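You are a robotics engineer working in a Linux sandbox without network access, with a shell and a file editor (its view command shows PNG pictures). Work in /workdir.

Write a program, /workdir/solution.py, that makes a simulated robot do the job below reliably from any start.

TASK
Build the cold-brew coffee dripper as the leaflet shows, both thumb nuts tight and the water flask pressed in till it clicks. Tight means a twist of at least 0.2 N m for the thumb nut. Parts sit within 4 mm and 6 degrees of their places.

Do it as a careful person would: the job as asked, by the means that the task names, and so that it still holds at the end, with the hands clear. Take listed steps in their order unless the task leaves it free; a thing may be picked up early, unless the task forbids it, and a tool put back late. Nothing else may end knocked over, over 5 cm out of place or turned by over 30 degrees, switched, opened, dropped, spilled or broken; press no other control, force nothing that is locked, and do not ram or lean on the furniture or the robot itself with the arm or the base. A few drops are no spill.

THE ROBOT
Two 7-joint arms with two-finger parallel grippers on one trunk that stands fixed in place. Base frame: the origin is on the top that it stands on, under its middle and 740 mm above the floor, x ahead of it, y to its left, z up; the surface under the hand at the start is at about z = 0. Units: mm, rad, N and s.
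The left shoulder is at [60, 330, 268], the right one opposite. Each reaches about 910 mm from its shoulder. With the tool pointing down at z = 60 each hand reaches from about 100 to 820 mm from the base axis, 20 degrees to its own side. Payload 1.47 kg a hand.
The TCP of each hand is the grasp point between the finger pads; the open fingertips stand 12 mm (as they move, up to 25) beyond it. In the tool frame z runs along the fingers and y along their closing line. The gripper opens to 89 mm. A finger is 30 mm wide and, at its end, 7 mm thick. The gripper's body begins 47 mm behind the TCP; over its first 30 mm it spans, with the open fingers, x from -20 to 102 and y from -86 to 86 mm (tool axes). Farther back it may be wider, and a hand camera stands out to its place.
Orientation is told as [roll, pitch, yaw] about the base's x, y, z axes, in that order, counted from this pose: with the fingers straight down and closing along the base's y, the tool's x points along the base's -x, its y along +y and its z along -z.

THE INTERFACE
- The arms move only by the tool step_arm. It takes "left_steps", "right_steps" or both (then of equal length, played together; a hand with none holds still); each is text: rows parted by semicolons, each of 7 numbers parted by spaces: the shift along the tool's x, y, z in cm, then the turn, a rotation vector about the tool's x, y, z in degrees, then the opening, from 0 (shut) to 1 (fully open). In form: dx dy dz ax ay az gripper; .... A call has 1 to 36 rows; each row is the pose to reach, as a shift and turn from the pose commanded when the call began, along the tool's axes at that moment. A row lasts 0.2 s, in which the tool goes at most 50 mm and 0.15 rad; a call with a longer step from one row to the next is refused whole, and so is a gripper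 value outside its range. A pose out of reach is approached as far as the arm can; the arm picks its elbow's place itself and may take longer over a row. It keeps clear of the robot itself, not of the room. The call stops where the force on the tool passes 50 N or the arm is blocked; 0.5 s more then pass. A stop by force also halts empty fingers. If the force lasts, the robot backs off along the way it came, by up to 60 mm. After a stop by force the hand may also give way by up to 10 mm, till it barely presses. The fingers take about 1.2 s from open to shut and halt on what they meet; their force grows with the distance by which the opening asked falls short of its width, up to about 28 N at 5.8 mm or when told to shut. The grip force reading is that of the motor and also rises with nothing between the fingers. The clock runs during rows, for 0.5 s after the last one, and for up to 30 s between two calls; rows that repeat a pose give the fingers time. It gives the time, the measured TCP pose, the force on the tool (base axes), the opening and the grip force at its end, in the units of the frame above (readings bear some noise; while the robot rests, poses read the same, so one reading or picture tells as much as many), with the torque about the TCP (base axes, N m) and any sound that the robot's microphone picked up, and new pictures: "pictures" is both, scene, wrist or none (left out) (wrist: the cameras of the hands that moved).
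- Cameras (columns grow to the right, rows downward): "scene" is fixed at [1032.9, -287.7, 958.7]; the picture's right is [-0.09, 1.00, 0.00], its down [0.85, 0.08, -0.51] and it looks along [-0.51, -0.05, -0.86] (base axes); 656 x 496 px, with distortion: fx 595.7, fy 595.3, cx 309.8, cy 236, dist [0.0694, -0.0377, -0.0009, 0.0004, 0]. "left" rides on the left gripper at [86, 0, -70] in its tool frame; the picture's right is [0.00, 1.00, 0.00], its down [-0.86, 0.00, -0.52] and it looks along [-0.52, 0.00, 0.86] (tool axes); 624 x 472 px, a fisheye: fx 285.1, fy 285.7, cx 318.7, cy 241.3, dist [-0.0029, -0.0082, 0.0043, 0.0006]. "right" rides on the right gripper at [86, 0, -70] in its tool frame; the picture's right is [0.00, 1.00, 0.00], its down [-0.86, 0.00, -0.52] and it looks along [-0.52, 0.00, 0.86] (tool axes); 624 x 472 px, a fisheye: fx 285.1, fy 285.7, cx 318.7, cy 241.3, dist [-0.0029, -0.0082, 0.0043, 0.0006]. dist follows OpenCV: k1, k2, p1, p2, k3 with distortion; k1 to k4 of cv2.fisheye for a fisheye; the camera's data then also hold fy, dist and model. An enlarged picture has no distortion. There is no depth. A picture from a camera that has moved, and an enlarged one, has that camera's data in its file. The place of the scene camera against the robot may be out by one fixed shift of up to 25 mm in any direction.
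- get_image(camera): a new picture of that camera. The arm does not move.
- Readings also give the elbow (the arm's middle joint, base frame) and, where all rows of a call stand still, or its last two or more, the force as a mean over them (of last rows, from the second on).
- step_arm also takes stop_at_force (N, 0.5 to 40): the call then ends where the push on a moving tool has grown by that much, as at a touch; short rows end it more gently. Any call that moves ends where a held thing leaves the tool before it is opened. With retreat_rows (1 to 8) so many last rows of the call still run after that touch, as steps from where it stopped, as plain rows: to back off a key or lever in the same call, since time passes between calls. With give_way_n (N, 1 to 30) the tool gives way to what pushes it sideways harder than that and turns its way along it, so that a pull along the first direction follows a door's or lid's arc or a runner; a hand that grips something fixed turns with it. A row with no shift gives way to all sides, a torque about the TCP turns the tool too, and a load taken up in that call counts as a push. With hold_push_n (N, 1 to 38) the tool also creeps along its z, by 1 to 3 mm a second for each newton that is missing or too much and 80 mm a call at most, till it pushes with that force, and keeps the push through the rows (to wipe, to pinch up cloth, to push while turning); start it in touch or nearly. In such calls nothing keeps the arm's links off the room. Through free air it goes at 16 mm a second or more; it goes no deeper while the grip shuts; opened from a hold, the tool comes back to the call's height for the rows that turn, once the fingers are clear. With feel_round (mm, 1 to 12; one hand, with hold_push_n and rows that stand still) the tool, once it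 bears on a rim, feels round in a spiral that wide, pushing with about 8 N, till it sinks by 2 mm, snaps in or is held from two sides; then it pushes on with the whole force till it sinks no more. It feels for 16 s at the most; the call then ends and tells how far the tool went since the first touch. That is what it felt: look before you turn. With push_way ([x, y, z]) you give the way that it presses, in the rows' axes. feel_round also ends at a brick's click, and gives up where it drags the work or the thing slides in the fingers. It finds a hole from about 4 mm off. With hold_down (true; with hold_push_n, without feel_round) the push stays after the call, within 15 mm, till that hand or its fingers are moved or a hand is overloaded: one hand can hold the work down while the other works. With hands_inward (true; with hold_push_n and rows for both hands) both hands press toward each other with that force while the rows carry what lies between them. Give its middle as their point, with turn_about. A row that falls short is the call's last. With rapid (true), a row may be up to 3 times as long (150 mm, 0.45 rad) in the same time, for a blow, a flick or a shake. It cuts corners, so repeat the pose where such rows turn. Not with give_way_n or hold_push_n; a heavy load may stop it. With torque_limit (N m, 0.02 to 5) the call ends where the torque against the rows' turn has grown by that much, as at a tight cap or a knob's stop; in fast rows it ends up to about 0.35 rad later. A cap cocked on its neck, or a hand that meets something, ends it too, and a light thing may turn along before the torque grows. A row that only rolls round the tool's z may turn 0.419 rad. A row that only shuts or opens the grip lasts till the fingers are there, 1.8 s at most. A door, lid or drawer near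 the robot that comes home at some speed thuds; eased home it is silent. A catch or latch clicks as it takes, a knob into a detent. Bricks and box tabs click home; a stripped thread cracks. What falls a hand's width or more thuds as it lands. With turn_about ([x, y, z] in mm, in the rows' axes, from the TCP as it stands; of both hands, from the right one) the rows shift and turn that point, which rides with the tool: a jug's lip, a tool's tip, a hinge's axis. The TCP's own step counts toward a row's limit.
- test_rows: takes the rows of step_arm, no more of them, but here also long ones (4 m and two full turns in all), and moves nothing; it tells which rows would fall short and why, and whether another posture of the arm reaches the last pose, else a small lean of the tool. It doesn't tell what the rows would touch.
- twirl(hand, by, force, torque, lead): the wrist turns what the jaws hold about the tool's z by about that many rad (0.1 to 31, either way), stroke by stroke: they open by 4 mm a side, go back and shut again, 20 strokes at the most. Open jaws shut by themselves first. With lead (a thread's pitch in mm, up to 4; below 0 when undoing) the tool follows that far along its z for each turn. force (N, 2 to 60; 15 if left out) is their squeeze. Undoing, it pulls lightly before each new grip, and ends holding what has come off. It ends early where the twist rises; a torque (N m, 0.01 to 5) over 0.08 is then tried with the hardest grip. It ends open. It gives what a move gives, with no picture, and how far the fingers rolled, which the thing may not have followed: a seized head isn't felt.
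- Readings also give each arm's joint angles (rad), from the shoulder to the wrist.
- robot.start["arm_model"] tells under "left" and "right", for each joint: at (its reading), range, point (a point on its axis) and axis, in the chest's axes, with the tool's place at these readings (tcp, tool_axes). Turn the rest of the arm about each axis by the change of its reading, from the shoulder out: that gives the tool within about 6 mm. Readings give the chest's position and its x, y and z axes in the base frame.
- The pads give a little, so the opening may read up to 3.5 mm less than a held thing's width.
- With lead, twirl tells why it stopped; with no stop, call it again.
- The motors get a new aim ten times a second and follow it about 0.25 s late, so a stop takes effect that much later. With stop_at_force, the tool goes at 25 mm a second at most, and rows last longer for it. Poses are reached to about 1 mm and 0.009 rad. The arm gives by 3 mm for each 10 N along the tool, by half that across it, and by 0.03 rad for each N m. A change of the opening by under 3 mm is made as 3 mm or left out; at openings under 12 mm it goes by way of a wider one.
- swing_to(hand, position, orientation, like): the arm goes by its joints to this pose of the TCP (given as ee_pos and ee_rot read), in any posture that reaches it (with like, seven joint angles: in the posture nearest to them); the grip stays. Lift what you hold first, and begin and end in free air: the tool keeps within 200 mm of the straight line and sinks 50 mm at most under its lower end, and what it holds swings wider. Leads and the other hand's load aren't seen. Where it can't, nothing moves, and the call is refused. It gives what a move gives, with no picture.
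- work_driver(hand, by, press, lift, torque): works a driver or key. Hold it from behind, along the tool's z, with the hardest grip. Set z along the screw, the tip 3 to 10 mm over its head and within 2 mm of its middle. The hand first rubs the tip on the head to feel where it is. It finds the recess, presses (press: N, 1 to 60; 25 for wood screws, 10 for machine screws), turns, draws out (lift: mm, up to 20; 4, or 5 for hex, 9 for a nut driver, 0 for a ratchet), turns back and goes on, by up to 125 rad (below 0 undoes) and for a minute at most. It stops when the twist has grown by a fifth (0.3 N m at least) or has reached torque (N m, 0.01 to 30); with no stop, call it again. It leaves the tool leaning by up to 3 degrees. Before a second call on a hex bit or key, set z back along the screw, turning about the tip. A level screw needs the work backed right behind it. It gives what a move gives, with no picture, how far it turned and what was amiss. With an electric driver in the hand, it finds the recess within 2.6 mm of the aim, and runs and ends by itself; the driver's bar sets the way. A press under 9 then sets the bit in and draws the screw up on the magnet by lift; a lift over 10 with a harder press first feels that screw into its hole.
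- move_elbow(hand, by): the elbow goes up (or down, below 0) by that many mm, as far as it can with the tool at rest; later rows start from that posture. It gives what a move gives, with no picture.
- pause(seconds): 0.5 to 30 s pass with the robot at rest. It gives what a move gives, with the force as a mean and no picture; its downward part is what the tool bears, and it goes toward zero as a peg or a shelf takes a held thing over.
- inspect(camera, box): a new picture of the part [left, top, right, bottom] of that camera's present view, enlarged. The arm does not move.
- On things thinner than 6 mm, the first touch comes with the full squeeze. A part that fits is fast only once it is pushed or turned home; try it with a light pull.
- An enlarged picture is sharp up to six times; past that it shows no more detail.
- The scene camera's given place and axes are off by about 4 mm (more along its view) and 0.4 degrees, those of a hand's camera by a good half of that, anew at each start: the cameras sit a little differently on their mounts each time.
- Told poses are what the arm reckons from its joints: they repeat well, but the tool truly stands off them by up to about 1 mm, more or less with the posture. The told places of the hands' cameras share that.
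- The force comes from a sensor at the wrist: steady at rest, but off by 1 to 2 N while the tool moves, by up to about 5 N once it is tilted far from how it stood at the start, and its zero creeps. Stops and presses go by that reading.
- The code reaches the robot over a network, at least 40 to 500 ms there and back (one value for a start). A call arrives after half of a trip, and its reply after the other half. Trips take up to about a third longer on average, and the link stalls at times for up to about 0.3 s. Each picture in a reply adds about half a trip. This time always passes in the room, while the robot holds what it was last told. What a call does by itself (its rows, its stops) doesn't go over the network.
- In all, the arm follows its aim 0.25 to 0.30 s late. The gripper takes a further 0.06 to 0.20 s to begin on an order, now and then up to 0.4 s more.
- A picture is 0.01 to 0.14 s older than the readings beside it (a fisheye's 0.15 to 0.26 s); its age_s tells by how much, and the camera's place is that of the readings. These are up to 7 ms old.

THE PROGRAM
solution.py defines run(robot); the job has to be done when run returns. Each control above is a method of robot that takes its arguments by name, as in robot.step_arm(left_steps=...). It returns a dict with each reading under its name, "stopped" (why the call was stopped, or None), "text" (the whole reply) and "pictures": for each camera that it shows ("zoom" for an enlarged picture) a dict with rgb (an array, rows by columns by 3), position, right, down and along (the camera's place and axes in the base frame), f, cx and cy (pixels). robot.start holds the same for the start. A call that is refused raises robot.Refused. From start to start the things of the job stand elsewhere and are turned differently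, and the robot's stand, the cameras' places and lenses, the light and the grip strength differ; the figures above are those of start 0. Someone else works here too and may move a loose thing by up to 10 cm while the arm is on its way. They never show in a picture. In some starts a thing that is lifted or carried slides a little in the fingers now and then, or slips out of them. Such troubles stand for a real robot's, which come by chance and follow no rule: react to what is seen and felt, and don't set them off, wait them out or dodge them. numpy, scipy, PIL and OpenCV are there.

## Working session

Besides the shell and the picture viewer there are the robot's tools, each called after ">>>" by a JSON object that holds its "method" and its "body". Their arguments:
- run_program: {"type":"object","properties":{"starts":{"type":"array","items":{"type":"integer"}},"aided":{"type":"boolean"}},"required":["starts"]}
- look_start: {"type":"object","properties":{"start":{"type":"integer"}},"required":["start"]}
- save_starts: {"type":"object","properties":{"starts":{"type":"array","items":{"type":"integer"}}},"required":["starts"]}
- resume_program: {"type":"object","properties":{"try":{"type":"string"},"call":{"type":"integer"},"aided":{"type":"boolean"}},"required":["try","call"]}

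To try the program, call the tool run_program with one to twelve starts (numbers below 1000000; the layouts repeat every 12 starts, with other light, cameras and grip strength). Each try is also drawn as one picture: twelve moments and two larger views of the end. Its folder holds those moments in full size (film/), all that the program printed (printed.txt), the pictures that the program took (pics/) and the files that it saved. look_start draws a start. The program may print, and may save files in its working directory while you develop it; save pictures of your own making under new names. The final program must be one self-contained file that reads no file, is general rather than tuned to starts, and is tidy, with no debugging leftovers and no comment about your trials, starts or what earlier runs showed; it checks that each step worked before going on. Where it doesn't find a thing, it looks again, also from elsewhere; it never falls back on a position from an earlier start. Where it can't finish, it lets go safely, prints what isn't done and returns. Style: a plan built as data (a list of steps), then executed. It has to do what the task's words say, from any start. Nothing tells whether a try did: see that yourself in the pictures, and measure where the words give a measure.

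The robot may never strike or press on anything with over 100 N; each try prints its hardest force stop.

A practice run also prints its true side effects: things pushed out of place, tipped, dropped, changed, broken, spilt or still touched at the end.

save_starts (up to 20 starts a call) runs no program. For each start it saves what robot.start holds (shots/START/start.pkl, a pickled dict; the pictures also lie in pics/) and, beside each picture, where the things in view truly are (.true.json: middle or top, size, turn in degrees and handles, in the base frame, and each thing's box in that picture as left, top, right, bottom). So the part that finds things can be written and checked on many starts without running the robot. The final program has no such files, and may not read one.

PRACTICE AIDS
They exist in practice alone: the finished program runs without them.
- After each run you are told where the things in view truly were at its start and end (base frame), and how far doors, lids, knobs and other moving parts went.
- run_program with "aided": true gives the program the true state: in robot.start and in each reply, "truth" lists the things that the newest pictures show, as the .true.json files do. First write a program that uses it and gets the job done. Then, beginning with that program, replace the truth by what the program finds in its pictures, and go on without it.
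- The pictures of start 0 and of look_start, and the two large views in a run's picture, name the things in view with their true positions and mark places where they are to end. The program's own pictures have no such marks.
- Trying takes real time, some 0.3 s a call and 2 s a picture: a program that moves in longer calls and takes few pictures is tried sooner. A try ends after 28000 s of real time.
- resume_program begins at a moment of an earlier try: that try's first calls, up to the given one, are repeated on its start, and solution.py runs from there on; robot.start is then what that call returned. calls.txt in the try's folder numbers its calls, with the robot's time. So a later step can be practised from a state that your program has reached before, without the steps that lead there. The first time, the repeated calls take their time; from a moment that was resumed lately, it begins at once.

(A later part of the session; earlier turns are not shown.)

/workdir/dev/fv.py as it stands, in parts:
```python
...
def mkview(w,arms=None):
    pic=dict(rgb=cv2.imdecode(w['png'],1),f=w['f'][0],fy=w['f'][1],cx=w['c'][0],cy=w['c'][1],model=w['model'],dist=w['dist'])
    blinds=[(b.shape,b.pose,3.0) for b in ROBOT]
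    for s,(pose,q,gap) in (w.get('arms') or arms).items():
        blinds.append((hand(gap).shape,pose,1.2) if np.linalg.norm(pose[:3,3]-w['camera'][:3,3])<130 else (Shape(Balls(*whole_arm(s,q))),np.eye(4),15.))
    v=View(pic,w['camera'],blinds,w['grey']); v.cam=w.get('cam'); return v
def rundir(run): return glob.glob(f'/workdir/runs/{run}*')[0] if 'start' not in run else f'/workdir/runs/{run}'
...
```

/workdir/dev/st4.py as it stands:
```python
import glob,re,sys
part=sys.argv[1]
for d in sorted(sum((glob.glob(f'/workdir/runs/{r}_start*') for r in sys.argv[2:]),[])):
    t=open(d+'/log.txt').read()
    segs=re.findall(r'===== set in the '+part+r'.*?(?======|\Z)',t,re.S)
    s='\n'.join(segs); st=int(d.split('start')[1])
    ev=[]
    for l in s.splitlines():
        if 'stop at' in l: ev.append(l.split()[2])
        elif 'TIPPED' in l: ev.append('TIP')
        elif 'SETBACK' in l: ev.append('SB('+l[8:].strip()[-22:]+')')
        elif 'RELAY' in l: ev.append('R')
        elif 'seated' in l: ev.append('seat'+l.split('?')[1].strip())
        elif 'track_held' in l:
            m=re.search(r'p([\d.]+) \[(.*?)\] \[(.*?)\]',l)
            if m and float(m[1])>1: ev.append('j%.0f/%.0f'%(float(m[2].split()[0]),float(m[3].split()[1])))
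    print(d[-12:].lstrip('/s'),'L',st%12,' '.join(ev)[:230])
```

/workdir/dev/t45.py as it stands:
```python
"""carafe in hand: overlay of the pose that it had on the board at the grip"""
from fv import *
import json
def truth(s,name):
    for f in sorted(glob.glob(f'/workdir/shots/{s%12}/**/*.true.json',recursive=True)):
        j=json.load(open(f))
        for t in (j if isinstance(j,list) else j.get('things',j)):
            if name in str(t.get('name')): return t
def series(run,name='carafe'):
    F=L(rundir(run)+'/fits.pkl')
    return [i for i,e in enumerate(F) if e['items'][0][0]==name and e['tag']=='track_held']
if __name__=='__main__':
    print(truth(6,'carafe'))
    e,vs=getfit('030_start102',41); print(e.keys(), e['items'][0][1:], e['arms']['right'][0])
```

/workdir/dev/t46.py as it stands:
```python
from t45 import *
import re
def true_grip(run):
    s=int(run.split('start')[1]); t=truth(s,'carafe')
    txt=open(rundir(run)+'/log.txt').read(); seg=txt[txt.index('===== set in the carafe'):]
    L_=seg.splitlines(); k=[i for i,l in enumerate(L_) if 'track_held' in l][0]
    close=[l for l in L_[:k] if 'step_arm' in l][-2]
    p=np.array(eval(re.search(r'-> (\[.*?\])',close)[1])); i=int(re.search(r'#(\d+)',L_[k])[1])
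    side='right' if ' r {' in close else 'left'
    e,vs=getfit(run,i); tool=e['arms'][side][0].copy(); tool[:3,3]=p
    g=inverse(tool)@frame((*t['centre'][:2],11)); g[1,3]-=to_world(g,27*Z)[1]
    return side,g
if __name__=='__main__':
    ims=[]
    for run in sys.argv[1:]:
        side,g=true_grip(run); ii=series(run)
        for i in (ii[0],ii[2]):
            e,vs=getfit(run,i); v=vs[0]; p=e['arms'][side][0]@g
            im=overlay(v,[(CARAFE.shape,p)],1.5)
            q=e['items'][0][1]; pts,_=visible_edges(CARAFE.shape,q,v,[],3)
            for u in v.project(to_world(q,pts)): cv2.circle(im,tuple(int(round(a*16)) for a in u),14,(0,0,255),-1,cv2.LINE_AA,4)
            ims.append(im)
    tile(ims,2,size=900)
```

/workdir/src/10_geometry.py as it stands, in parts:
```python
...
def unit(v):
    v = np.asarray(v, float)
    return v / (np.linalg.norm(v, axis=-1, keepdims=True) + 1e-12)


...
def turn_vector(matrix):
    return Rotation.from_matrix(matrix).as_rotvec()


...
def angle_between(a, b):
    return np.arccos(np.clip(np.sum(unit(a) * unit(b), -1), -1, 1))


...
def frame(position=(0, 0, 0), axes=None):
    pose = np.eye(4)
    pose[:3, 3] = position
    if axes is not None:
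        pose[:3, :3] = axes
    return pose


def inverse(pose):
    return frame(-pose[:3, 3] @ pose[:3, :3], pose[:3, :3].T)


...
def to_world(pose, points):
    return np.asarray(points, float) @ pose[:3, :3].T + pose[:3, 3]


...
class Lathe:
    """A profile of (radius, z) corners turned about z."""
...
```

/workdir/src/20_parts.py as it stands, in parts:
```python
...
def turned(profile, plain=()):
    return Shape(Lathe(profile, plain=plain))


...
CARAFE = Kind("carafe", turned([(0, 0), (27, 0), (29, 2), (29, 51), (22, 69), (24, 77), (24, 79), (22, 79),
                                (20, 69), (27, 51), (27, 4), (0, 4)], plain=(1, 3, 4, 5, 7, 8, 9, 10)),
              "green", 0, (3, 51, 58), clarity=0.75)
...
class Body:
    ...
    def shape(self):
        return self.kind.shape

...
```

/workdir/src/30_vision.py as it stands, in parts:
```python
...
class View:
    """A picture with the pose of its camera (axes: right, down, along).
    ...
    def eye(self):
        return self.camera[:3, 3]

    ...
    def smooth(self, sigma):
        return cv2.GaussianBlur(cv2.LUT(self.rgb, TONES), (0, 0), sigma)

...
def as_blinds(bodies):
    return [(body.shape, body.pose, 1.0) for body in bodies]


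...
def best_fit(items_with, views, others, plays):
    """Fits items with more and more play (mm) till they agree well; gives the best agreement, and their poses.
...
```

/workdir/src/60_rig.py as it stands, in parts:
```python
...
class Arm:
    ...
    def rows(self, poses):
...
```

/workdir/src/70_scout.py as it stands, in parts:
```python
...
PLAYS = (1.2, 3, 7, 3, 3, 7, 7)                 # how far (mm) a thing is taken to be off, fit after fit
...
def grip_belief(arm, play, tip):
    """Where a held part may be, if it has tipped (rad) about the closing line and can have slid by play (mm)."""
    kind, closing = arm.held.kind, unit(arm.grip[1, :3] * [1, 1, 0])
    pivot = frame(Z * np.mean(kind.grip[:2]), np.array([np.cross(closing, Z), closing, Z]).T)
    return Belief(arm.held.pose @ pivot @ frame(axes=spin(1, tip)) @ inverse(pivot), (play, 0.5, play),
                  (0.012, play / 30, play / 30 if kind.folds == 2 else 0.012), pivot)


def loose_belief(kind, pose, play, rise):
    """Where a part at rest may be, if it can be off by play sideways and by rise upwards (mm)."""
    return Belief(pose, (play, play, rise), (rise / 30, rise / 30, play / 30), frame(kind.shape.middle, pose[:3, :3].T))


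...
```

View /workdir/pics/m.png

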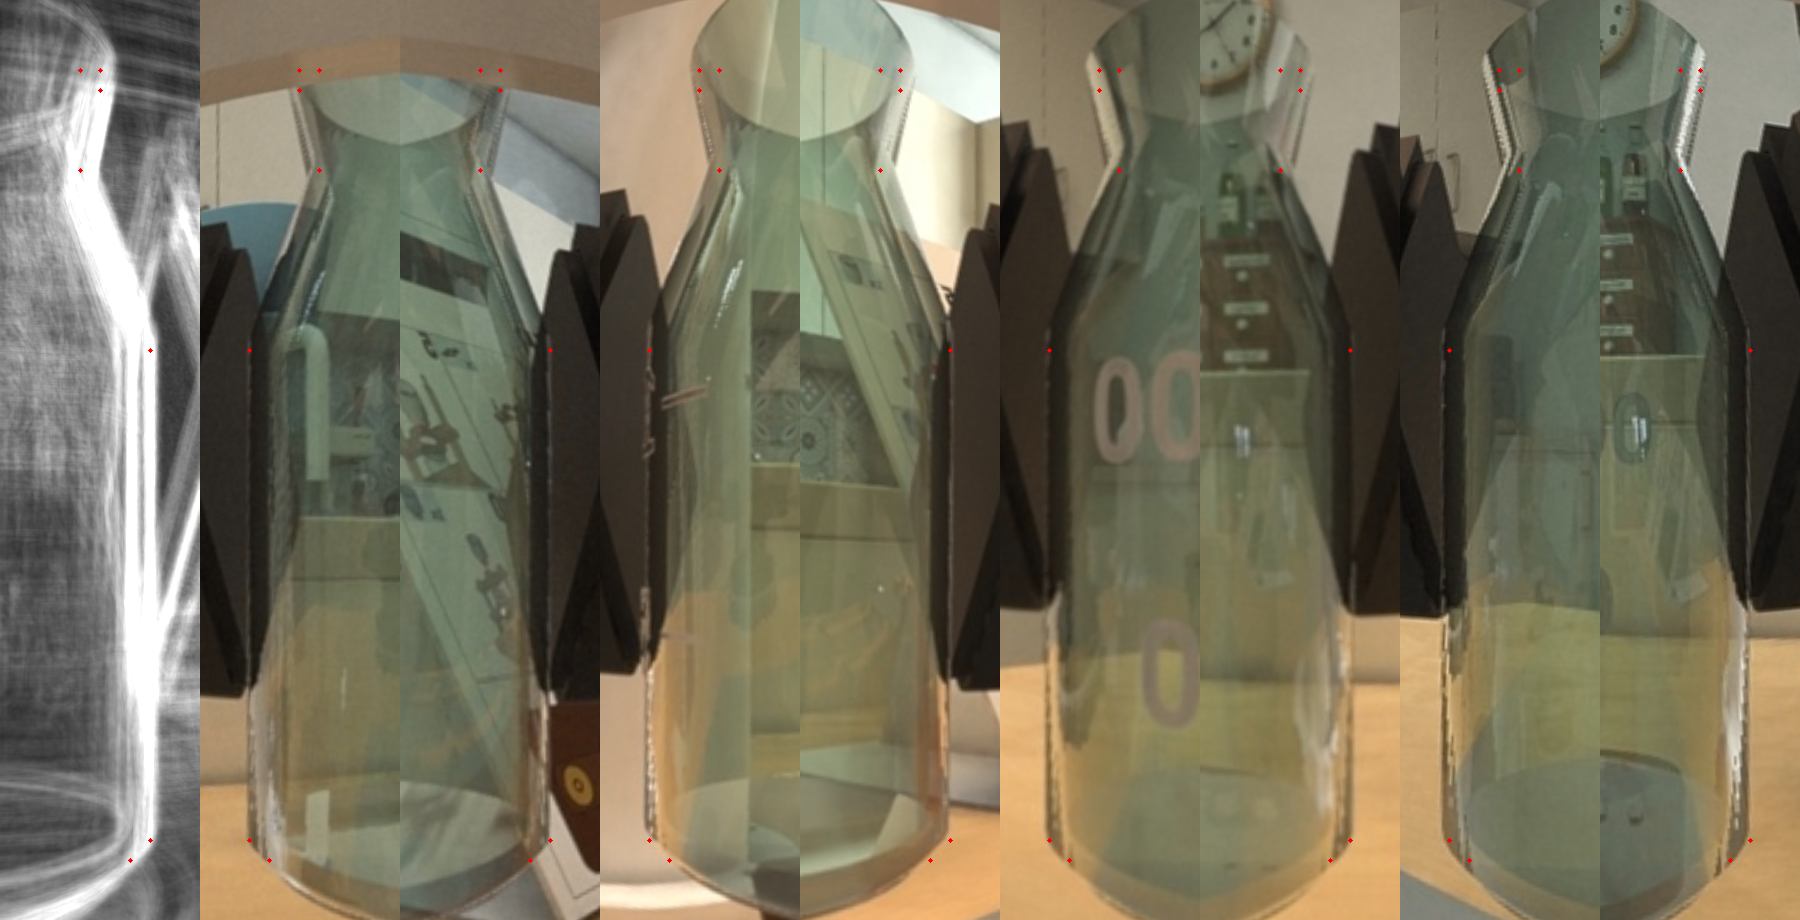

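```bash
cd /workdir/dev && grep -n "^class Shape" -A50 ../src/10_geometry.py && cat > t48.py <<'EOF'
"""carafe profiles: errors of in-hand fits where the true grip is known"""
from t46 import *
import unittest.mock as _m; G=best_fit.__globals__; G["LOG"]=_m.MagicMock()
runs=[d.split('/')[-1] for d in sorted(glob.glob('/workdir/runs/0[23][0679]_start*')) if int(d.split('start')[1])%12 in (2,3,6,7,10) and int(d.split('/')[-1][:3])>25]
def prof(rb,zc,zs,rn,zn,rl,plain,t=2): return ([(0,0),(rb,0),(29,zc),(29,zs),(rn,zn),(rl,79),(rl-t,79),(rn-t,zn),(27,zs),(27,4),(0,4)],plain)
C={'old':([(0, 0), (27, 0), (29, 2), (29, 51), (22, 69), (24, 77), (24, 79), (22, 79),(20, 69), (27, 51), (27, 4), (0, 4)],(1, 3, 4, 5, 7, 8, 9, 10)),
 'top':prof(27,2,53.5,23,69,25,(1,3,4,6,7,8,9)),
 'b27':prof(27,2,53.5,23,69,25,(2,3,4,6,7,8,9)),
 'b28':prof(28,1,53.5,23,69,25,(2,3,4,6,7,8,9)),
 'both':prof(27,2,53.5,23,69,25,(3,4,6,7,8,9)),
 'b27.5':prof(27.5,1.5,53.5,23,69,24.8,(2,3,4,6,7,8,9)),
}
if len(sys.argv)>1: C=eval(sys.argv[1])
class A: pass
DATA=[]
for run in runs:
    side,g=true_grip(run); ii=series(run)[:4]; F=L(rundir(run)+'/fits.pkl')
    DATA.append((run,side,g,[F[i] for i in ii],[F[i] for i in (ii[0]-2,ii[0]-1)],truth(int(run.split('start')[1]),'carafe')['centre'])); del F
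def ev(name):
    CARAFE.shape=turned(*C[name]); rows=[]; rows2=[]
    for run,side,g,es,ts,c in DATA:
        a=A(); a.grip=g; a.held=Body(CARAFE,None); ags=[]
        for e in es:
            v=mkview(e['views'][0],e['arms']); tool=e['arms'][side][0]; a.held.pose=tool@a.grip
            bl=as_blinds([Body(BYNAME[m],q) for m,q in e['bodies'] if m not in ('carafe','table','parts board')])
            ag,(q,)=best_fit(lambda play:[(CARAFE.shape,grip_belief(a,play,0))],[v],bl,(0.3,*PLAYS,12,12,12))
            a.grip=inverse(tool)@q; ags.append(ag)
        d=inverse(g)@a.grip; cl=unit(g[1,:3]*[1,1,0]); R=np.array([np.cross(cl,Z),cl,Z])
        rows.append([*R@d[:3,3],*np.degrees(R@turn_vector(d[:3,:3]))[:2],np.mean(ags)])
        p0=p=frame((*c[:2],11))
        for e in ts:
            v=mkview(e['views'][0],e['arms'])
            bl=as_blinds([Body(BYNAME[m],q) for m,q in e['bodies'] if m not in ('carafe','table','parts board')])
            ag,(p,)=best_fit(lambda play:[(CARAFE.shape,loose_belief(CARAFE,p,play,.8))],[v],bl,PLAYS)
        f=unit((v.eye-p0[:3,3])*[1,1,0]); R=np.array([f,np.cross(Z,f),Z]); rows2.append([*R@(p-p0)[:3,3],*np.degrees(R@turn_vector(p[:3,:3]))[:2],ag])
        View.smooth.cache_clear()
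    r=np.array(rows); r2=np.array(rows2)
    return f"{name:8s} held mean {r.mean(0)} sd {r.std(0)}\n         table mean {r2.mean(0)} sd {r2.std(0)}"
from multiprocessing import Pool
print(len(DATA))
for r in Pool(2).imap(ev,list(C)): print(r)
EOF
time python3 t48.py
```

```text
248:class Shape:
249-    """A union of solids."""
250-
251-    def __init__(self, *solids):
252-        self.solids = solids
253-        self.box = np.array([np.min([s.box[0] for s in solids], 0), np.max([s.box[1] for s in solids], 0)])
254-        self.middle = self.box.mean(0)
255-        self.corners = np.array(list(itertools.product(*self.box.T)))
256-        self.reach = np.linalg.norm(self.box[1] - self.middle)
257-
258-    def distance(self, points):
259-        return np.min([s.distance(points) for s in self.solids], 0)
260-
261-    @functools.cache
262-    def skin(self, spacing):
263-        return np.vstack([s.skin(spacing) for s in self.solids])
264-
265-    @functools.cached_property
266-    def centroid(self):
267-        return self.skin(self.reach / 20).mean(0)
268-
269-    def edges(self, eye, spacing):
270-        """Creases and outlines seen from eye, as points and tangents."""
271-        points, tangents = (np.vstack(a) for a in zip(*[s.edges(eye, spacing) for s in self.solids]))
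272-        seen = ~self.hides(points, eye)
273-        return points[seen], tangents[seen]
274-
275-    def hides(self, points, eye, margin=-0.3):
276-        """Which of the points this shape covers from eye."""
277-        rays = unit(eye - points)
278-        with np.errstate(divide="ignore", invalid="ignore"):
279-            cuts = (self.box[:, None] + np.array([-1, 1])[:, None, None] * max(margin, 0) - points) / rays
280-        at = np.maximum(np.nanmax(cuts.min(0), 1), 0.5)
281-        end = np.minimum(np.nanmin(cuts.max(0), 1), np.linalg.norm(eye - points, axis=1))
282-        covered = np.zeros(len(points), bool)
283-        live = np.flatnonzero(at < end)
284-        for step in range(60):
285-            if not len(live):
286-                break
287-            gap = self.distance(points[live] + rays[live] * at[live, None]) - margin
288-            covered[live[gap < 0]] = True
289-            at[live] += np.maximum(gap, 0.6 + 0.12 * step)
290-            live = live[(gap >= 0) & (at[live] < end[live])]
291-        return covered
292-
293-
294-def circle(radius, x=0.0, start=0.0, end=360.0, y=0.0):
295-    a = np.radians(np.linspace(start, end, max(4, int(abs(end - start) / 5)), endpoint=end - start < 360))
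296-    return np.stack([x + radius * np.cos(a), y + radius * np.sin(a)], 1)
297-
298-
16
old      held mean [ 3.616 -0.237  0.253 -0.131 -5.335  0.792] sd [1.03  0.351 0.68  0.402 0.754 0.026]
         table mean [-1.014  0.215  0.157 -0.176  0.831  0.765] sd [0.884 0.549 0.653 0.64  0.808 0.04 ]
top      held mean [ 3.889 -0.015 -0.15   0.102 -3.559  0.773] sd [1.439 0.373 0.983 0.416 1.126 0.031]
         table mean [-1.309  0.228 -0.071  0.002  0.357  0.761] sd [1.768 0.504 0.682 0.404 1.254 0.036]
b27      held mean [ 1.927 -0.008 -0.012  0.118 -1.099  0.825] sd [0.887 0.332 0.72  0.449 0.454 0.023]
         table mean [-1.318  0.232 -0.051  0.17   0.017  0.771] sd [1.175 0.526 0.588 0.393 1.169 0.039]
b28      held mean [ 3.431  0.102  0.382  0.174 -2.241  0.801] sd [1.438 0.55  0.684 0.514 0.809 0.022]
         table mean [-2.211  0.118  0.157 -0.075  0.017  0.751] sd [1.007 0.601 0.628 0.473 1.116 0.028]
both     held mean [ 2.904 -0.003  0.011  0.148 -2.119  0.795] sd [1.746 0.389 0.685 0.443 1.531 0.03 ]
         table mean [-1.625  0.234 -0.066  0.076  0.741  0.795] sd [0.891 0.587 0.718 0.431 0.353 0.042]
b27.5    held mean [ 2.992 -0.058  0.338  0.075 -1.746  0.805] sd [1.353 0.462 0.795 0.463 0.684 0.026]
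         table mean [-1.846  0.188  0.11  -0.014  0.185  0.769] sd [1.138 0.53  0.644 0.425 1.051 0.037]
real	3m3.114s
user	5m28.901s
sys	0m2.656s
```

```bash
cd /workdir/dev && sed -i 's/^def prof(rb,zc,zs,rn,zn,rl,plain,t=2): return (\[(0,0),(rb,0),(29,zc),(29,zs)/def prof(rb,zc,zs,rn,zn,rl,plain,t=2,R=29): return ([(0,0),(rb,0),(R,zc),(R,zs)/' t48.py && time python3 t48.py "{n:prof(*a,(2,3,4,6,7,8,9),R=R) for n,a,R in [('b26.5',(26.5,2.5,53.5,23,69,25),29),('b26',(26,3,53.5,23,69,25),29),('n22.5',(26.5,2.5,53.5,22.5,69,24.5),29),('zs52',(26.5,2.5,52.5,23,69,25),29),('R28.8',(26.5,2.5,53.5,22.8,69,24.8),28.8),('z70',(26.5,2.5,53.5,22.7,70,24.7),29)]}"
```

```text
16
b26.5    held mean [ 1.683 -0.042 -0.323  0.151 -0.629  0.827] sd [1.587 0.414 0.907 0.433 0.6   0.024]
         table mean [-0.759  0.213 -0.205  0.075 -0.435  0.781] sd [1.173 0.585 0.572 0.414 1.228 0.04 ]
b26      held mean [ 0.543 -0.022 -0.409  0.133  0.059  0.831] sd [0.94  0.327 0.697 0.393 0.612 0.031]
         table mean [-0.014  0.213 -0.314  0.046 -1.027  0.79 ] sd [1.235 0.55  0.583 0.354 1.287 0.039]
n22.5    held mean [ 1.522  0.072 -0.075  0.325 -1.026  0.82 ] sd [1.374 0.449 0.751 0.439 0.567 0.024]
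         table mean [-0.962  0.325 -0.122  0.136 -0.061  0.787] sd [1.195 0.558 0.632 0.399 1.227 0.044]
zs52     held mean [ 1.234 -0.16  -0.154  0.015 -0.598  0.827] sd [1.528 0.617 0.697 0.567 0.665 0.03 ]
         table mean [-0.814  0.195 -0.142  0.068 -0.122  0.782] sd [1.033 0.572 0.61  0.404 1.142 0.047]
R28.8    held mean [ 1.082  0.046  0.085  0.201 -0.472  0.823] sd [1.211 0.407 0.831 0.414 0.574 0.026]
         table mean [-0.822  0.227 -0.141  0.12  -0.16   0.78 ] sd [1.258 0.706 0.687 0.484 1.043 0.039]
z70      held mean [ 1.265 -0.083 -0.172  0.017 -0.618  0.817] sd [0.872 0.415 0.742 0.564 0.545 0.019]
         table mean [-0.592  0.129 -0.059 -0.122 -0.141  0.757] sd [1.036 0.47  0.589 0.484 1.149 0.042]
real	2m10.264s
user	3m57.324s
sys	0m2.625s
```

```bash
cd /workdir/dev && cat > t49.py <<'EOF'
"""carafe profiles with contour-only rims: held, table, examine, verify"""
from t46 import *
import unittest.mock as _m; G=best_fit.__globals__; G["LOG"]=_m.MagicMock()
allruns=[d.split('/')[-1] for d in sorted(glob.glob('/workdir/runs/0[23][0679]_start*')) if int(d.split('/')[-1][:3])>25]
def prof(rb,zc,zs,rn,zn,rl,plain,t=2,R=29): return ([(0,0),(rb,0),(R,zc),(R,zs),(rn,zn),(rl,79),(rl-t,79),(rn-t,zn),(27,zs),(27,4),(0,4)],plain)
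old_edges=Lathe.edges
def edges(s,eye,spacing):
    P,T=old_edges(s,eye,spacing); P,T=[P],[T]; eye=eye-s.centre
    for k in getattr(s,'soft',()):
        r,z=s.profile[k]; a=np.linspace(0,2*np.pi,max(8,int(2*np.pi*r/spacing)),endpoint=False)
        out=np.stack([np.cos(a),np.sin(a),0*a],1); dr=out@eye-r; dz=eye[2]-z
        f=[dr*d[1]-dz*d[0] for d in (s.profile[k]-s.profile[k-1],s.profile[k+1]-s.profile[k])]
        m=f[0]*f[1]<0; P.append(out[m]*r+Z*z+s.centre); T.append(np.cross(Z,out[m]))
    return np.vstack(P),np.vstack(T)
Lathe.edges=edges
ALL=(1,2,3,4,6,7,8,9)
C={'old':([(0, 0), (27, 0), (29, 2), (29, 51), (22, 69), (24, 77), (24, 79), (22, 79),(20, 69), (27, 51), (27, 4), (0, 4)],(1, 3, 4, 5, 7, 8, 9, 10),()),
 'b26':(*prof(26,3,53.5,23,69,25,ALL[1:]),()),
 'soft26':(*prof(26,3,53.5,23,69,25,ALL),(1,2,3)),
 'b26+soft':(*prof(26,3,53.5,23,69,25,ALL[1:]),(2,3)),
 'soft26.5':(*prof(26.5,2.5,53.5,23,69,25,ALL),(1,2,3)),
 'both26':(*prof(26,3,53.5,23,69,25,ALL[2:]),()),
}
if len(sys.argv)>1: C=eval(sys.argv[1])
class A: pass
DATA=[];EX=[];VER=[]
for run in allruns:
    s=int(run.split('start')[1]); F=L(rundir(run)+'/fits.pkl'); c=truth(s,'carafe')['centre']
    cf=[e for e in F if e['items'][0][0]=='carafe']; ex=[e for e in cf if e['tag']=='examine']
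    first=[e for e in ex if np.linalg.norm(to_world(e['items'][0][1],39.5*Z)-c)<8 and e['ag'][0]>.5]
    if first and int(run[:3])>=29: EX.append((first[0],c))
    if int(run[:3])>=29: VER+=[e for e in ex if np.linalg.norm(e['items'][0][1][:3,3]-(353.6,-268.6,45))<6][-1:]
    if s%12 in (2,3,6,7,10):
        side,g=true_grip(run); ii=series(run)[:4]
        DATA.append((run,side,g,[F[i] for i in ii],[F[i] for i in (ii[0]-2,ii[0]-1)],c))
    del F
def BL(e): return as_blinds([Body(BYNAME[m],q) for m,q in e['bodies'] if m not in ('carafe','table','parts board')])
def ev(name):
    CARAFE.shape=turned(*C[name][:2]); CARAFE.shape.solids[0].soft=C[name][2]; rows=[]; rows2=[]; rows3=[]; rows4=[]
    for run,side,g,es,ts,c in DATA:
        a=A(); a.grip=g; a.held=Body(CARAFE,None); ags=[]
        for e in es:
            v=mkview(e['views'][0],e['arms']); tool=e['arms'][side][0]; a.held.pose=tool@a.grip
            ag,(q,)=best_fit(lambda play:[(CARAFE.shape,grip_belief(a,play,0))],[v],BL(e),(0.3,*PLAYS,12,12,12))
            a.grip=inverse(tool)@q; ags.append(ag)
        d=inverse(g)@a.grip; cl=unit(g[1,:3]*[1,1,0]); R=np.array([np.cross(cl,Z),cl,Z])
        rows.append([*R@d[:3,3],*np.degrees(R@turn_vector(d[:3,:3]))[:2],np.mean(ags)])
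        p0=p=frame((*c[:2],11))
        for e in ts:
            v=mkview(e['views'][0],e['arms'])
            ag,(p,)=best_fit(lambda play:[(CARAFE.shape,loose_belief(CARAFE,p,play,.8))],[v],BL(e),PLAYS)
        f=unit((v.eye-p0[:3,3])*[1,1,0]); R=np.array([f,np.cross(Z,f),Z]); rows2.append([*R@(p-p0)[:3,3],*np.degrees(R@turn_vector(p[:3,:3]))[:2],ag])
        View.smooth.cache_clear()
    for e,c in EX:
        vs=[mkview(w,e['arms']) for w in e['views']]; p=e['items'][0][2]
        ag,(p,)=best_fit(lambda play:[(CARAFE.shape,loose_belief(CARAFE,p,play,play))],vs,BL(e),(3,))
        d=to_world(p,39.5*Z)-c; rows3.append([np.hypot(*d[:2]),d[2],ag]); View.smooth.cache_clear()
    for e in VER:
        vs=[mkview(w,e['arms']) for w in e['views']]; p=e['items'][0][2]
        ag,(p,)=best_fit(lambda play:[(CARAFE.shape,loose_belief(CARAFE,p,play,play))],vs,BL(e),(3,))
        pl=[q for m,q in e['bodies'] if m=='plinth'][0]; d=p[:3,3]-to_world(pl,34*Z); rows4.append([np.hypot(*d[:2]),d[2],np.degrees(angle_between(p[:3,2],Z)),ag]); View.smooth.cache_clear()
    r,r2,r3,r4=map(np.array,(rows,rows2,rows3,rows4))
    return f"{name:8s} held mean {r.mean(0)} sd {r.std(0)}\n         table mean {r2.mean(0)} sd {r2.std(0)}\n         exam mean {r3.mean(0)} max {r3.max(0)} min {r3.min(0)}\n         verify mean {r4.mean(0)} max {r4.max(0)} min {r4.min(0)}"
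from multiprocessing import Pool
print(len(DATA),len(EX),len(VER))
for r in Pool(2).imap(ev,list(C)): print(r)
EOF
time python3 t49.py
```

```text
16 24 24
old      held mean [ 3.616 -0.237  0.253 -0.131 -5.335  0.792] sd [1.03  0.351 0.68  0.402 0.754 0.026]
         table mean [-1.014  0.215  0.157 -0.176  0.831  0.765] sd [0.884 0.549 0.653 0.64  0.808 0.04 ]
         exam mean [0.657 0.402 0.789] max [2.13  1.713 0.855] min [ 0.085 -0.888  0.637]
         verify mean [1.5   0.065 0.842 0.766] max [2.825 0.957 1.925 0.835] min [ 0.407 -1.122  0.185  0.673]
b26      held mean [ 0.543 -0.022 -0.409  0.133  0.059  0.831] sd [0.94  0.327 0.697 0.393 0.612 0.031]
         table mean [-0.014  0.213 -0.314  0.046 -1.027  0.79 ] sd [1.235 0.55  0.583 0.354 1.287 0.039]
         exam mean [ 0.652 -0.465  0.849] max [1.54  0.366 0.919] min [ 0.211 -1.678  0.719]
         verify mean [ 1.386 -0.687  0.23   0.893] max [2.458 0.114 1.825 0.936] min [ 0.099 -1.418  0.046  0.778]
soft26   held mean [ 0.507 -0.056 -0.265  0.116  0.37   0.821] sd [1.069 0.257 0.834 0.325 0.517 0.026]
         table mean [-0.23   0.254 -0.286  0.136 -0.586  0.781] sd [1.254 0.449 0.621 0.28  1.149 0.036]
         exam mean [ 0.618 -0.745  0.873] max [ 1.571 -0.031  0.931] min [ 0.195 -1.904  0.827]
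         verify mean [ 1.43  -0.772  0.184  0.893] max [2.485 0.073 0.512 0.929] min [ 0.109 -1.605  0.038  0.844]
b26+soft held mean [ 0.309 -0.076 -0.417  0.066  0.286  0.815] sd [0.781 0.279 0.7   0.343 0.474 0.032]
         table mean [-0.163  0.255 -0.31   0.131 -0.72   0.779] sd [1.224 0.431 0.621 0.237 1.132 0.035]
         exam mean [ 0.618 -0.741  0.869] max [ 1.555 -0.027  0.931] min [ 0.195 -1.904  0.787]
         verify mean [ 1.43  -0.772  0.184  0.893] max [2.485 0.073 0.512 0.929] min [ 0.109 -1.605  0.038  0.844]
soft26.5 held mean [ 1.378  0.07  -0.055  0.214 -0.432  0.819] sd [1.064 0.301 0.848 0.4   0.765 0.027]
         table mean [-0.78   0.3   -0.188  0.142 -0.386  0.776] sd [1.198 0.576 0.559 0.389 1.335 0.04 ]
         exam mean [ 0.653 -0.634  0.825] max [1.619 0.123 0.879] min [ 0.262 -1.757  0.767]
         verify mean [ 1.412 -0.774  0.196  0.887] max [2.53  0.073 0.587 0.925] min [ 0.111 -1.706  0.025  0.828]
both26   held mean [ 1.51  -0.078 -0.478  0.08  -0.897  0.764] sd [2.213 0.567 0.764 0.54  1.821 0.038]
         table mean [-0.322  0.297 -0.208  0.078  0.193  0.728] sd [1.001 0.47  0.648 0.22  1.041 0.03 ]
         exam mean [ 0.624 -0.771  0.851] max [1.563 0.011 0.918] min [ 0.204 -1.927  0.721]
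         verify mean [ 1.425 -0.782  0.18   0.887] max [2.508 0.076 0.521 0.927] min [ 0.087 -1.633  0.028  0.845]
real	3m7.514s
user	5m4.661s
sys	0m4.621s
```

```bash
cd /workdir/dev && for p in "grounds glass" sieve valve flask lid "first nut" "second nut"; do echo "== $p"; python3 st4.py "$p" 029 030 | cut -c1-150 | sed 's/^0[0-9]*_start//' | awk '{printf "%s | ", $0; if (NR%2==0) print ""}' | cut -c1-230; done
```

```text
== grounds glass
84 L 0 0.64 seat[ 0.41 -0.11 -0.08] 0.13 | 85 L 1 0.39 seat[0.03 0.14 0.11] 0.24 | 
86 L 2 0.39 seat[ 0.28 -0.34 -0.05] 0.13 | 87 L 3 0.33 seat[ 0.1  -0.65 -0.32] 0.26 | 
88 L 4 0.66 seat[0.91 0.01 0.38] 0.19 | 89 L 5 0.78 seat[ 0.27 -0.66  0.04] 0.19 | 
90 L 6 0.78 seat[ 0.63 -1.14 -0.01] 0.20 | 91 L 7 0.69 seat[ 0.05 -0.22  0.33] 0.24 | 
92 L 8 0.47 seat[-0.02 -0.23 -0.03] 0.23 | 93 L 9 0.56 seat[-0.47 -0.36  0.65] 0.55 | 
94 L 10 0.59 seat[0.6  0.1  0.27] 0.16 | 95 L 11 0.63 seat[-0.22 -0.32  0.37] 0.14 | 
100 L 4 0.81 seat[ 0.54 -0.46  0.13] 0.54 | 101 L 5 0.69 seat[0.08 0.6  0.16] 0.25 | 
102 L 6 0.74 seat[0.27 0.01 0.21] 0.22 | 103 L 7 0.68 seat[ 0.12 -0.09  0.29] 0.24 | 
104 L 8 j0/2 j-0/-2 0.84 seat[-0.35 -0.75  0.13] 0.19 | 105 L 9 0.75 seat[0.03 0.29 0.31] 0.20 | 
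106 L 10 0.49 seat[ 0.12 -0.5   0.32] 0.25 | 93 L 9 0.37 seat[-0.06  0.17  0.25] 0.26 | 
96 L 0 0.50 seat[ 0.45 -0.01  0.09] 0.29 | 97 L 1 SB(ped out of the fingers) SB(ass isn't where it was) 0.15 seat[ 0.14 -0.06 -0.13] 0.15 | 
98 L 2 1.06 seat[ 0.56 -0.41  0.16] 0.22 | 99 L 3 0.89 seat[ 0.22 -1.23 -0.05] 0.04 | 
== sieve
84 L 0 j-10/-8 j0/-18 0.22 seat[ 0.95 -0.61 -0.1 ] 0.97 | 85 L 1 j-1/-1 -0.09 seat[ 0.88 -0.91 -0.45] 0.17 | 
86 L 2 0.36 seat[0.26 0.18 0.73] 0.93 | 87 L 3 0.48 seat[ 0.54 -0.89  0.02] 1.02 | 
88 L 4 -0.03 seat[ 0.65  0.03 -0.23] 1.02 | 89 L 5 j-0/-17 j-0/16 j12/-18 j12/26 j-4/2 j-2/-2 j-1/-1 -0.10 seat[ 0.09 -0.37 -0.37] 0.63 | 
90 L 6 0.42 seat[ 0.87 -0.54  0.02] 0.98 | 91 L 7 j7/-14 j6/21 j17/2 j1/-1 j4/-4 j3/12 j-1/-1 1.00 seat[0.25 0.47 0.25] 0.33 | 
92 L 8 j-0/-17 j-0/17 j-1/-1 j-0/34 j18/15 j-1/-0 0.09 seat[ 0.71 -0.13 -0.32] 0.21 | 93 L 9 0.07 seat[-0.12 -0.03 -0.2 ] 1.00 | 
94 L 10 0.00 seat[ 0.47  0.44 -0.05] 0.08 | 95 L 11 0.28 seat[ 0.54 -0.44 -0.12] 0.95 | 
100 L 4 0.20 seat[ 1.25 -0.14  0.11] 1.27 | 101 L 5 -0.45 seat[-0.6   0.04 -0.31] 0.20 | 
102 L 6 0.52 seat[ 0.6  -0.26  0.36] 1.00 | 103 L 7 SB(eve isn't where it was) -0.03 seat[ 0.71 -0.93 -0.17] 0.93 | 
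104 L 8 0.06 seat[ 0.17  0.04 -0.35] 0.16 | 105 L 9 SB(eve isn't where it was) 0.24 seat[-0.65  0.08 -0.12] 1.08 | 
106 L 10 -0.05 seat[ 0.3  -0.78 -0.14] 0.16 | 93 L 9 0.45 seat[-0.26 -0.55 -0.22] 1.00 | 
96 L 0 -0.26 seat[ 0.84 -0.75 -0.41] 0.79 | 97 L 1 j11/-7 j4/14 j20/-4 j12/25 j-4/-1 j-3/-4 j-1/-1 0.38 seat[ 0.7  -0.67 -0.17] 0.26 | 
98 L 2 0.37 seat[ 1.11 -1.14 -0.16] 0.91 | 99 L 3 0.54 seat[ 0.17 -0.3   0.1 ] 0.99 | 
== valve
84 L 0 -0.01 seat[ 0.35 -0.17  0.13] 0.40 | 85 L 1 0.65 seat[-0.65  0.04  0.32] 0.54 | 
86 L 2 j0/-17 j0/17 j-2/13 j-8/-0 j-0/2 j-5/-2 -0.28 seat[-0.03 -1.31  0.01] 0.16 | 87 L 3 -0.14 seat[ 0.63 -0.39 -0.1 ] 0.13 | 
88 L 4 -0.30 seat[-0.24 -0.33 -0.58] 0.18 | 89 L 5 j-2/-17 j-2/18 j2/7 j-4/-0 j-4/-8 j-11/7 j0/0 j-1/-17 j-6/17 j-3/14 j-2/-1 j-1/-4 j-35/17 j-2/-17 j-6/17 j2/16 j-3/-1 j-2/-5 j-32/16 0 | 
90 L 6 -0.09 seat[ 0.26  0.64 -0.29] 0.33 | 91 L 7 0.55 seat[ 0.43 -0.94  0.91] 0.66 | 
92 L 8 -0.11 seat[-0.06 -0.97 -0.98] 0.17 | 93 L 9  | 
94 L 10 j-2/-6 j-2/18 j-3/-6 j3/2 j1/2 j-9/-5 j1/0 0.93 seat[0.4  0.08 0.49] 0.88 | 95 L 11 j-4/-6 j-0/18 j2/5 j5/6 j0/4 j-5/-6 0.99 seat[0.68 0.12 0.3 ] 1.22 | 
100 L 4 0.19 seat[ 0.45 -1.05  0.59] 0.80 | 101 L 5 j-3/-16 j-3/18 j2/4 j-4/-0 j-5/-6 j-9/3 j-6/-18 j-7/17 j4/17 j-3/-1 j-3/-5 j-7/2 j-2/-17 j-3/17 j4/17 j-2/-2 j-3/-9 j-8/1 0.55 seat[0 | 
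102 L 6 0.21 seat[ 0.13  0.65 -0.68] 0.37 | 103 L 7 j0/0 0.47 seat[ 0.15 -1.3   0.66] 0.65 | 
104 L 8 -0.18 seat[ 0.09 -0.22 -0.46] 0.02 | 105 L 9 0.07 seat[ 0.04  0.07 -0.48] 0.14 | 
106 L 10 j-1/-5 j-1/18 j-6/-7 j3/5 j1/1 j-13/-5 j1/0 0.58 seat[ 0.12 -0.9   0.57] 0.38 | 93 L 9 0.77 seat[ 0.23 -0.78 -0.67] 0.19 | 
96 L 0 j-0/0 0.24 seat[-0.22 -0.03  0.61] 0.32 | 97 L 1 0.12 seat[-0.11 -0.26  0.1 ] 0.22 | 
98 L 2 -0.01 seat[-0.65 -0.25  0.24] 0.06 | 99 L 3 -0.43 seat[ 0.1  -0.07 -0.41] 0.19 | 
== flask
84 L 0 j1/-3 1.93 seat[0.12 0.4  0.45] 0.22 | 85 L 1 1.49 seat[-0.72 -0.41  0.  ] 0.07 | 
86 L 2 2.14 seat[ 0.58 -1.    0.  ] 0.02 | 87 L 3 1.92 seat[-0.69 -0.55  0.43] 0.13 | 
88 L 4 1.52 seat[ 0.07 -0.76  0.  ] 0.07 | 89 L 5 j-0/0 1.64 seat[-0.51 -0.39  0.61] 0.13 | 
90 L 6 SB(ask isn't where it was) 1.58 seat[0.01 0.38 0.26] 0.08 | 91 L 7 SB(the flask has moved) 1.57 seat[-0.23 -0.02  0.  ] 0.13 | 
92 L 8 1.84 seat[0.19 0.21 0.29] 0.24 | 93 L 9  | 
94 L 10 1.82 seat[ 0.14 -2.14  1.28] 0.34 | 95 L 11 1.68 seat[-0.1   0.16  0.  ] 0.06 | 
100 L 4 1.97 seat[0.49 0.   0.09] 0.19 | 101 L 5 2.44 seat[-0.65 -1.22  1.27] 0.36 | 
102 L 6 j-1/0 1.72 seat[-0.2  -0.35  0.4 ] 0.21 | 103 L 7 SB(the flask has moved) 1.54 seat[-0.11 -0.21  0.22] 0.31 | 
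104 L 8 1.82 seat[0.74 0.32 0.5 ] 0.20 | 105 L 9 1.65 seat[ 0.57 -0.34  0.  ] 0.16 | 
106 L 10 1.79 seat[ 0.13 -2.29  1.09] 0.23 | 93 L 9 1.61 seat[ 0.06 -0.93  0.  ] 0.15 | 
96 L 0 1.75 seat[-0.22 -0.48  0.25] 0.15 | 97 L 1 1.87 seat[ 0.27 -0.47  0.  ] 0.20 | 
98 L 2 1.93 seat[ 0.04 -0.17  0.5 ] 0.09 | 99 L 3 1.96 seat[-0.05 -0.55  0.51] 0.20 | 
== lid
84 L 0 0.26 seat[ 0.31 -0.57 -0.54] 0.31 | 85 L 1 0.56 seat[-0.31  0.14 -0.09] 0.18 | 
86 L 2 0.36 seat[ 0.12  0.8  -0.05] 0.28 | 87 L 3 0.30 seat[-0.28  0.24  1.01] 0.09 | 
88 L 4 0.41 seat[-0.2   0.43  0.15] 0.24 | 89 L 5 j3/7 j-2/7 j-15/-0 j-4/11 j-4/-16 j-4/-10 j0/3 j-2/7 j0/15 j-1/5 j-0/-9 j-3/-12 j-4/0 j-3/7 j-14/4 j-6/15 j-4/-18 j-7/-9 -0.12 seat[ 0 | 
90 L 6 j4/-2 j-2/8 j8/2 j-2/26 j12/4 j-3/4 j-1/2 j-6/4 j4/7 j-5/19 j3/-4 j-4/-4 j5/3 j-7/3 j1/7 j-5/20 j2/-2 j-4/-3 j3/3 j-7/3 j1/7 j-6/9 j3/ | 91 L 7 0.19 seat[-0.74  0.4   0.09] 0.39 | 
92 L 8 0.21 seat[ 0.53  0.45 -0.6 ] 0.19 | 93 L 9  | 
94 L 10 j4/-3 j-2/8 j9/7 j4/36 j11/3 j-3/28 j-7/2 j-3/2 j-1/8 j-5/11 j-13/-22 j-1/8 j-4/1 j-3/1 j-1/6 j-5/9 j-14/-24 j-2/4 j-5/2 j-3/1 j4/6 j | 95 L 11 SB(ped out of the fingers) 0.31 seat[ 0.14 -0.28  0.74] 0.19 | 
100 L 4 0.29 seat[-0.09  0.54 -0.04] 0.43 | 101 L 5 j4/4 j-5/-8 j11/6 j-4/9 j-1/8 j-3/27 j5/3 j-2/7 j3/7 j-3/8 j-2/-7 j-3/27 j5/3 j-2/7 j3/7 j-4/11 j-3/-5 j-3/28 -0.15 seat[0.72 0.7  0. | 
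102 L 6 j4/4 j-3/7 j9/6 j-2/25 j-1/-13 j1/20 j3/1 j-3/4 j-2/6 j-4/11 j-2/2 j-1/10 j-16/15 j-4/5 j7/4 j-5/12 j-6/-14 j-4/-3 j-13/11 j-3/3 j-1/ | 103 L 7 0.17 seat[-0.15 -0.06  0.55] 0.29 | 
104 L 8 0.15 seat[-0.46 -0.47 -0.31] 0.32 | 105 L 9 -0.02 seat[-0.03  0.23 -0.27] 0.37 | 
106 L 10 j4/-1 j-1/6 j9/2 j-4/9 j0/-15 j-3/28 0.31 seat[-0.99  0.76  1.2 ] 0.17 | 93 L 9 0.26 seat[ 0.25  0.11 -0.17] 0.42 | 
96 L 0 0.09 seat[-0.13 -0.19 -0.25] 0.33 | 97 L 1 -0.15 seat[ 0.1   0.44 -0.6 ] 0.28 | 
98 L 2 0.56 seat[-0.04  0.75  0.2 ] 0.32 | 99 L 3 0.41 seat[-0.27  0.4   0.96] 0.13 | 
== first nut
84 L 0 8.63 | 85 L 1 9.03 | 
86 L 2 8.51 | 87 L 3 8.47 | 
88 L 4 8.04 | 89 L 5 8.76 | 
90 L 6 9.36 | 91 L 7 8.72 | 
92 L 8 8.53 | 93 L 9 j1/6 j-12/4 j-5/11 j13/-13 j-2/28 j5/-7 j-3/6 j-0/-5 12.23 j-11/35 j-7/-8 j-2/23 j2/11 j-2/-5 j-3/-6 j-3/11 TIP SB(irst nut doesn't go | 
94 L 10 8.82 | 95 L 11 8.73 | 
100 L 4 8.17 | 101 L 5 9.03 | 
102 L 6 8.58 | 103 L 7 9.06 | 
104 L 8 15.26 8.77 | 105 L 9 R R 8.57 | 
106 L 10 8.93 | 93 L 9 R R 9.02 | 
96 L 0 8.55 | 97 L 1 9.19 | 
98 L 2 8.11 | 99 L 3 15.61 9.12 | 
== second nut
84 L 0 8.64 | 85 L 1 R 8.88 | 
86 L 2 8.29 | 87 L 3 8.46 | 
88 L 4 8.38 | 89 L 5 7.91 | 
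90 L 6 R 8.04 | 91 L 7 R 8.24 | 
92 L 8 8.07 | 93 L 9  | 
94 L 10 8.58 | 95 L 11 j18/14 j23/-3 j-1/15 8.61 | 
100 L 4 8.25 | 101 L 5 8.82 | 
102 L 6 R 8.43 | 103 L 7 R 9.29 | 
104 L 8 8.48 | 105 L 9 R R 8.13 | 
106 L 10 8.35 | 93 L 9 R R 8.82 | 
96 L 0 7.98 | 97 L 1 R 8.55 | 
98 L 2 9.45 | 99 L 3 8.19 | 
```

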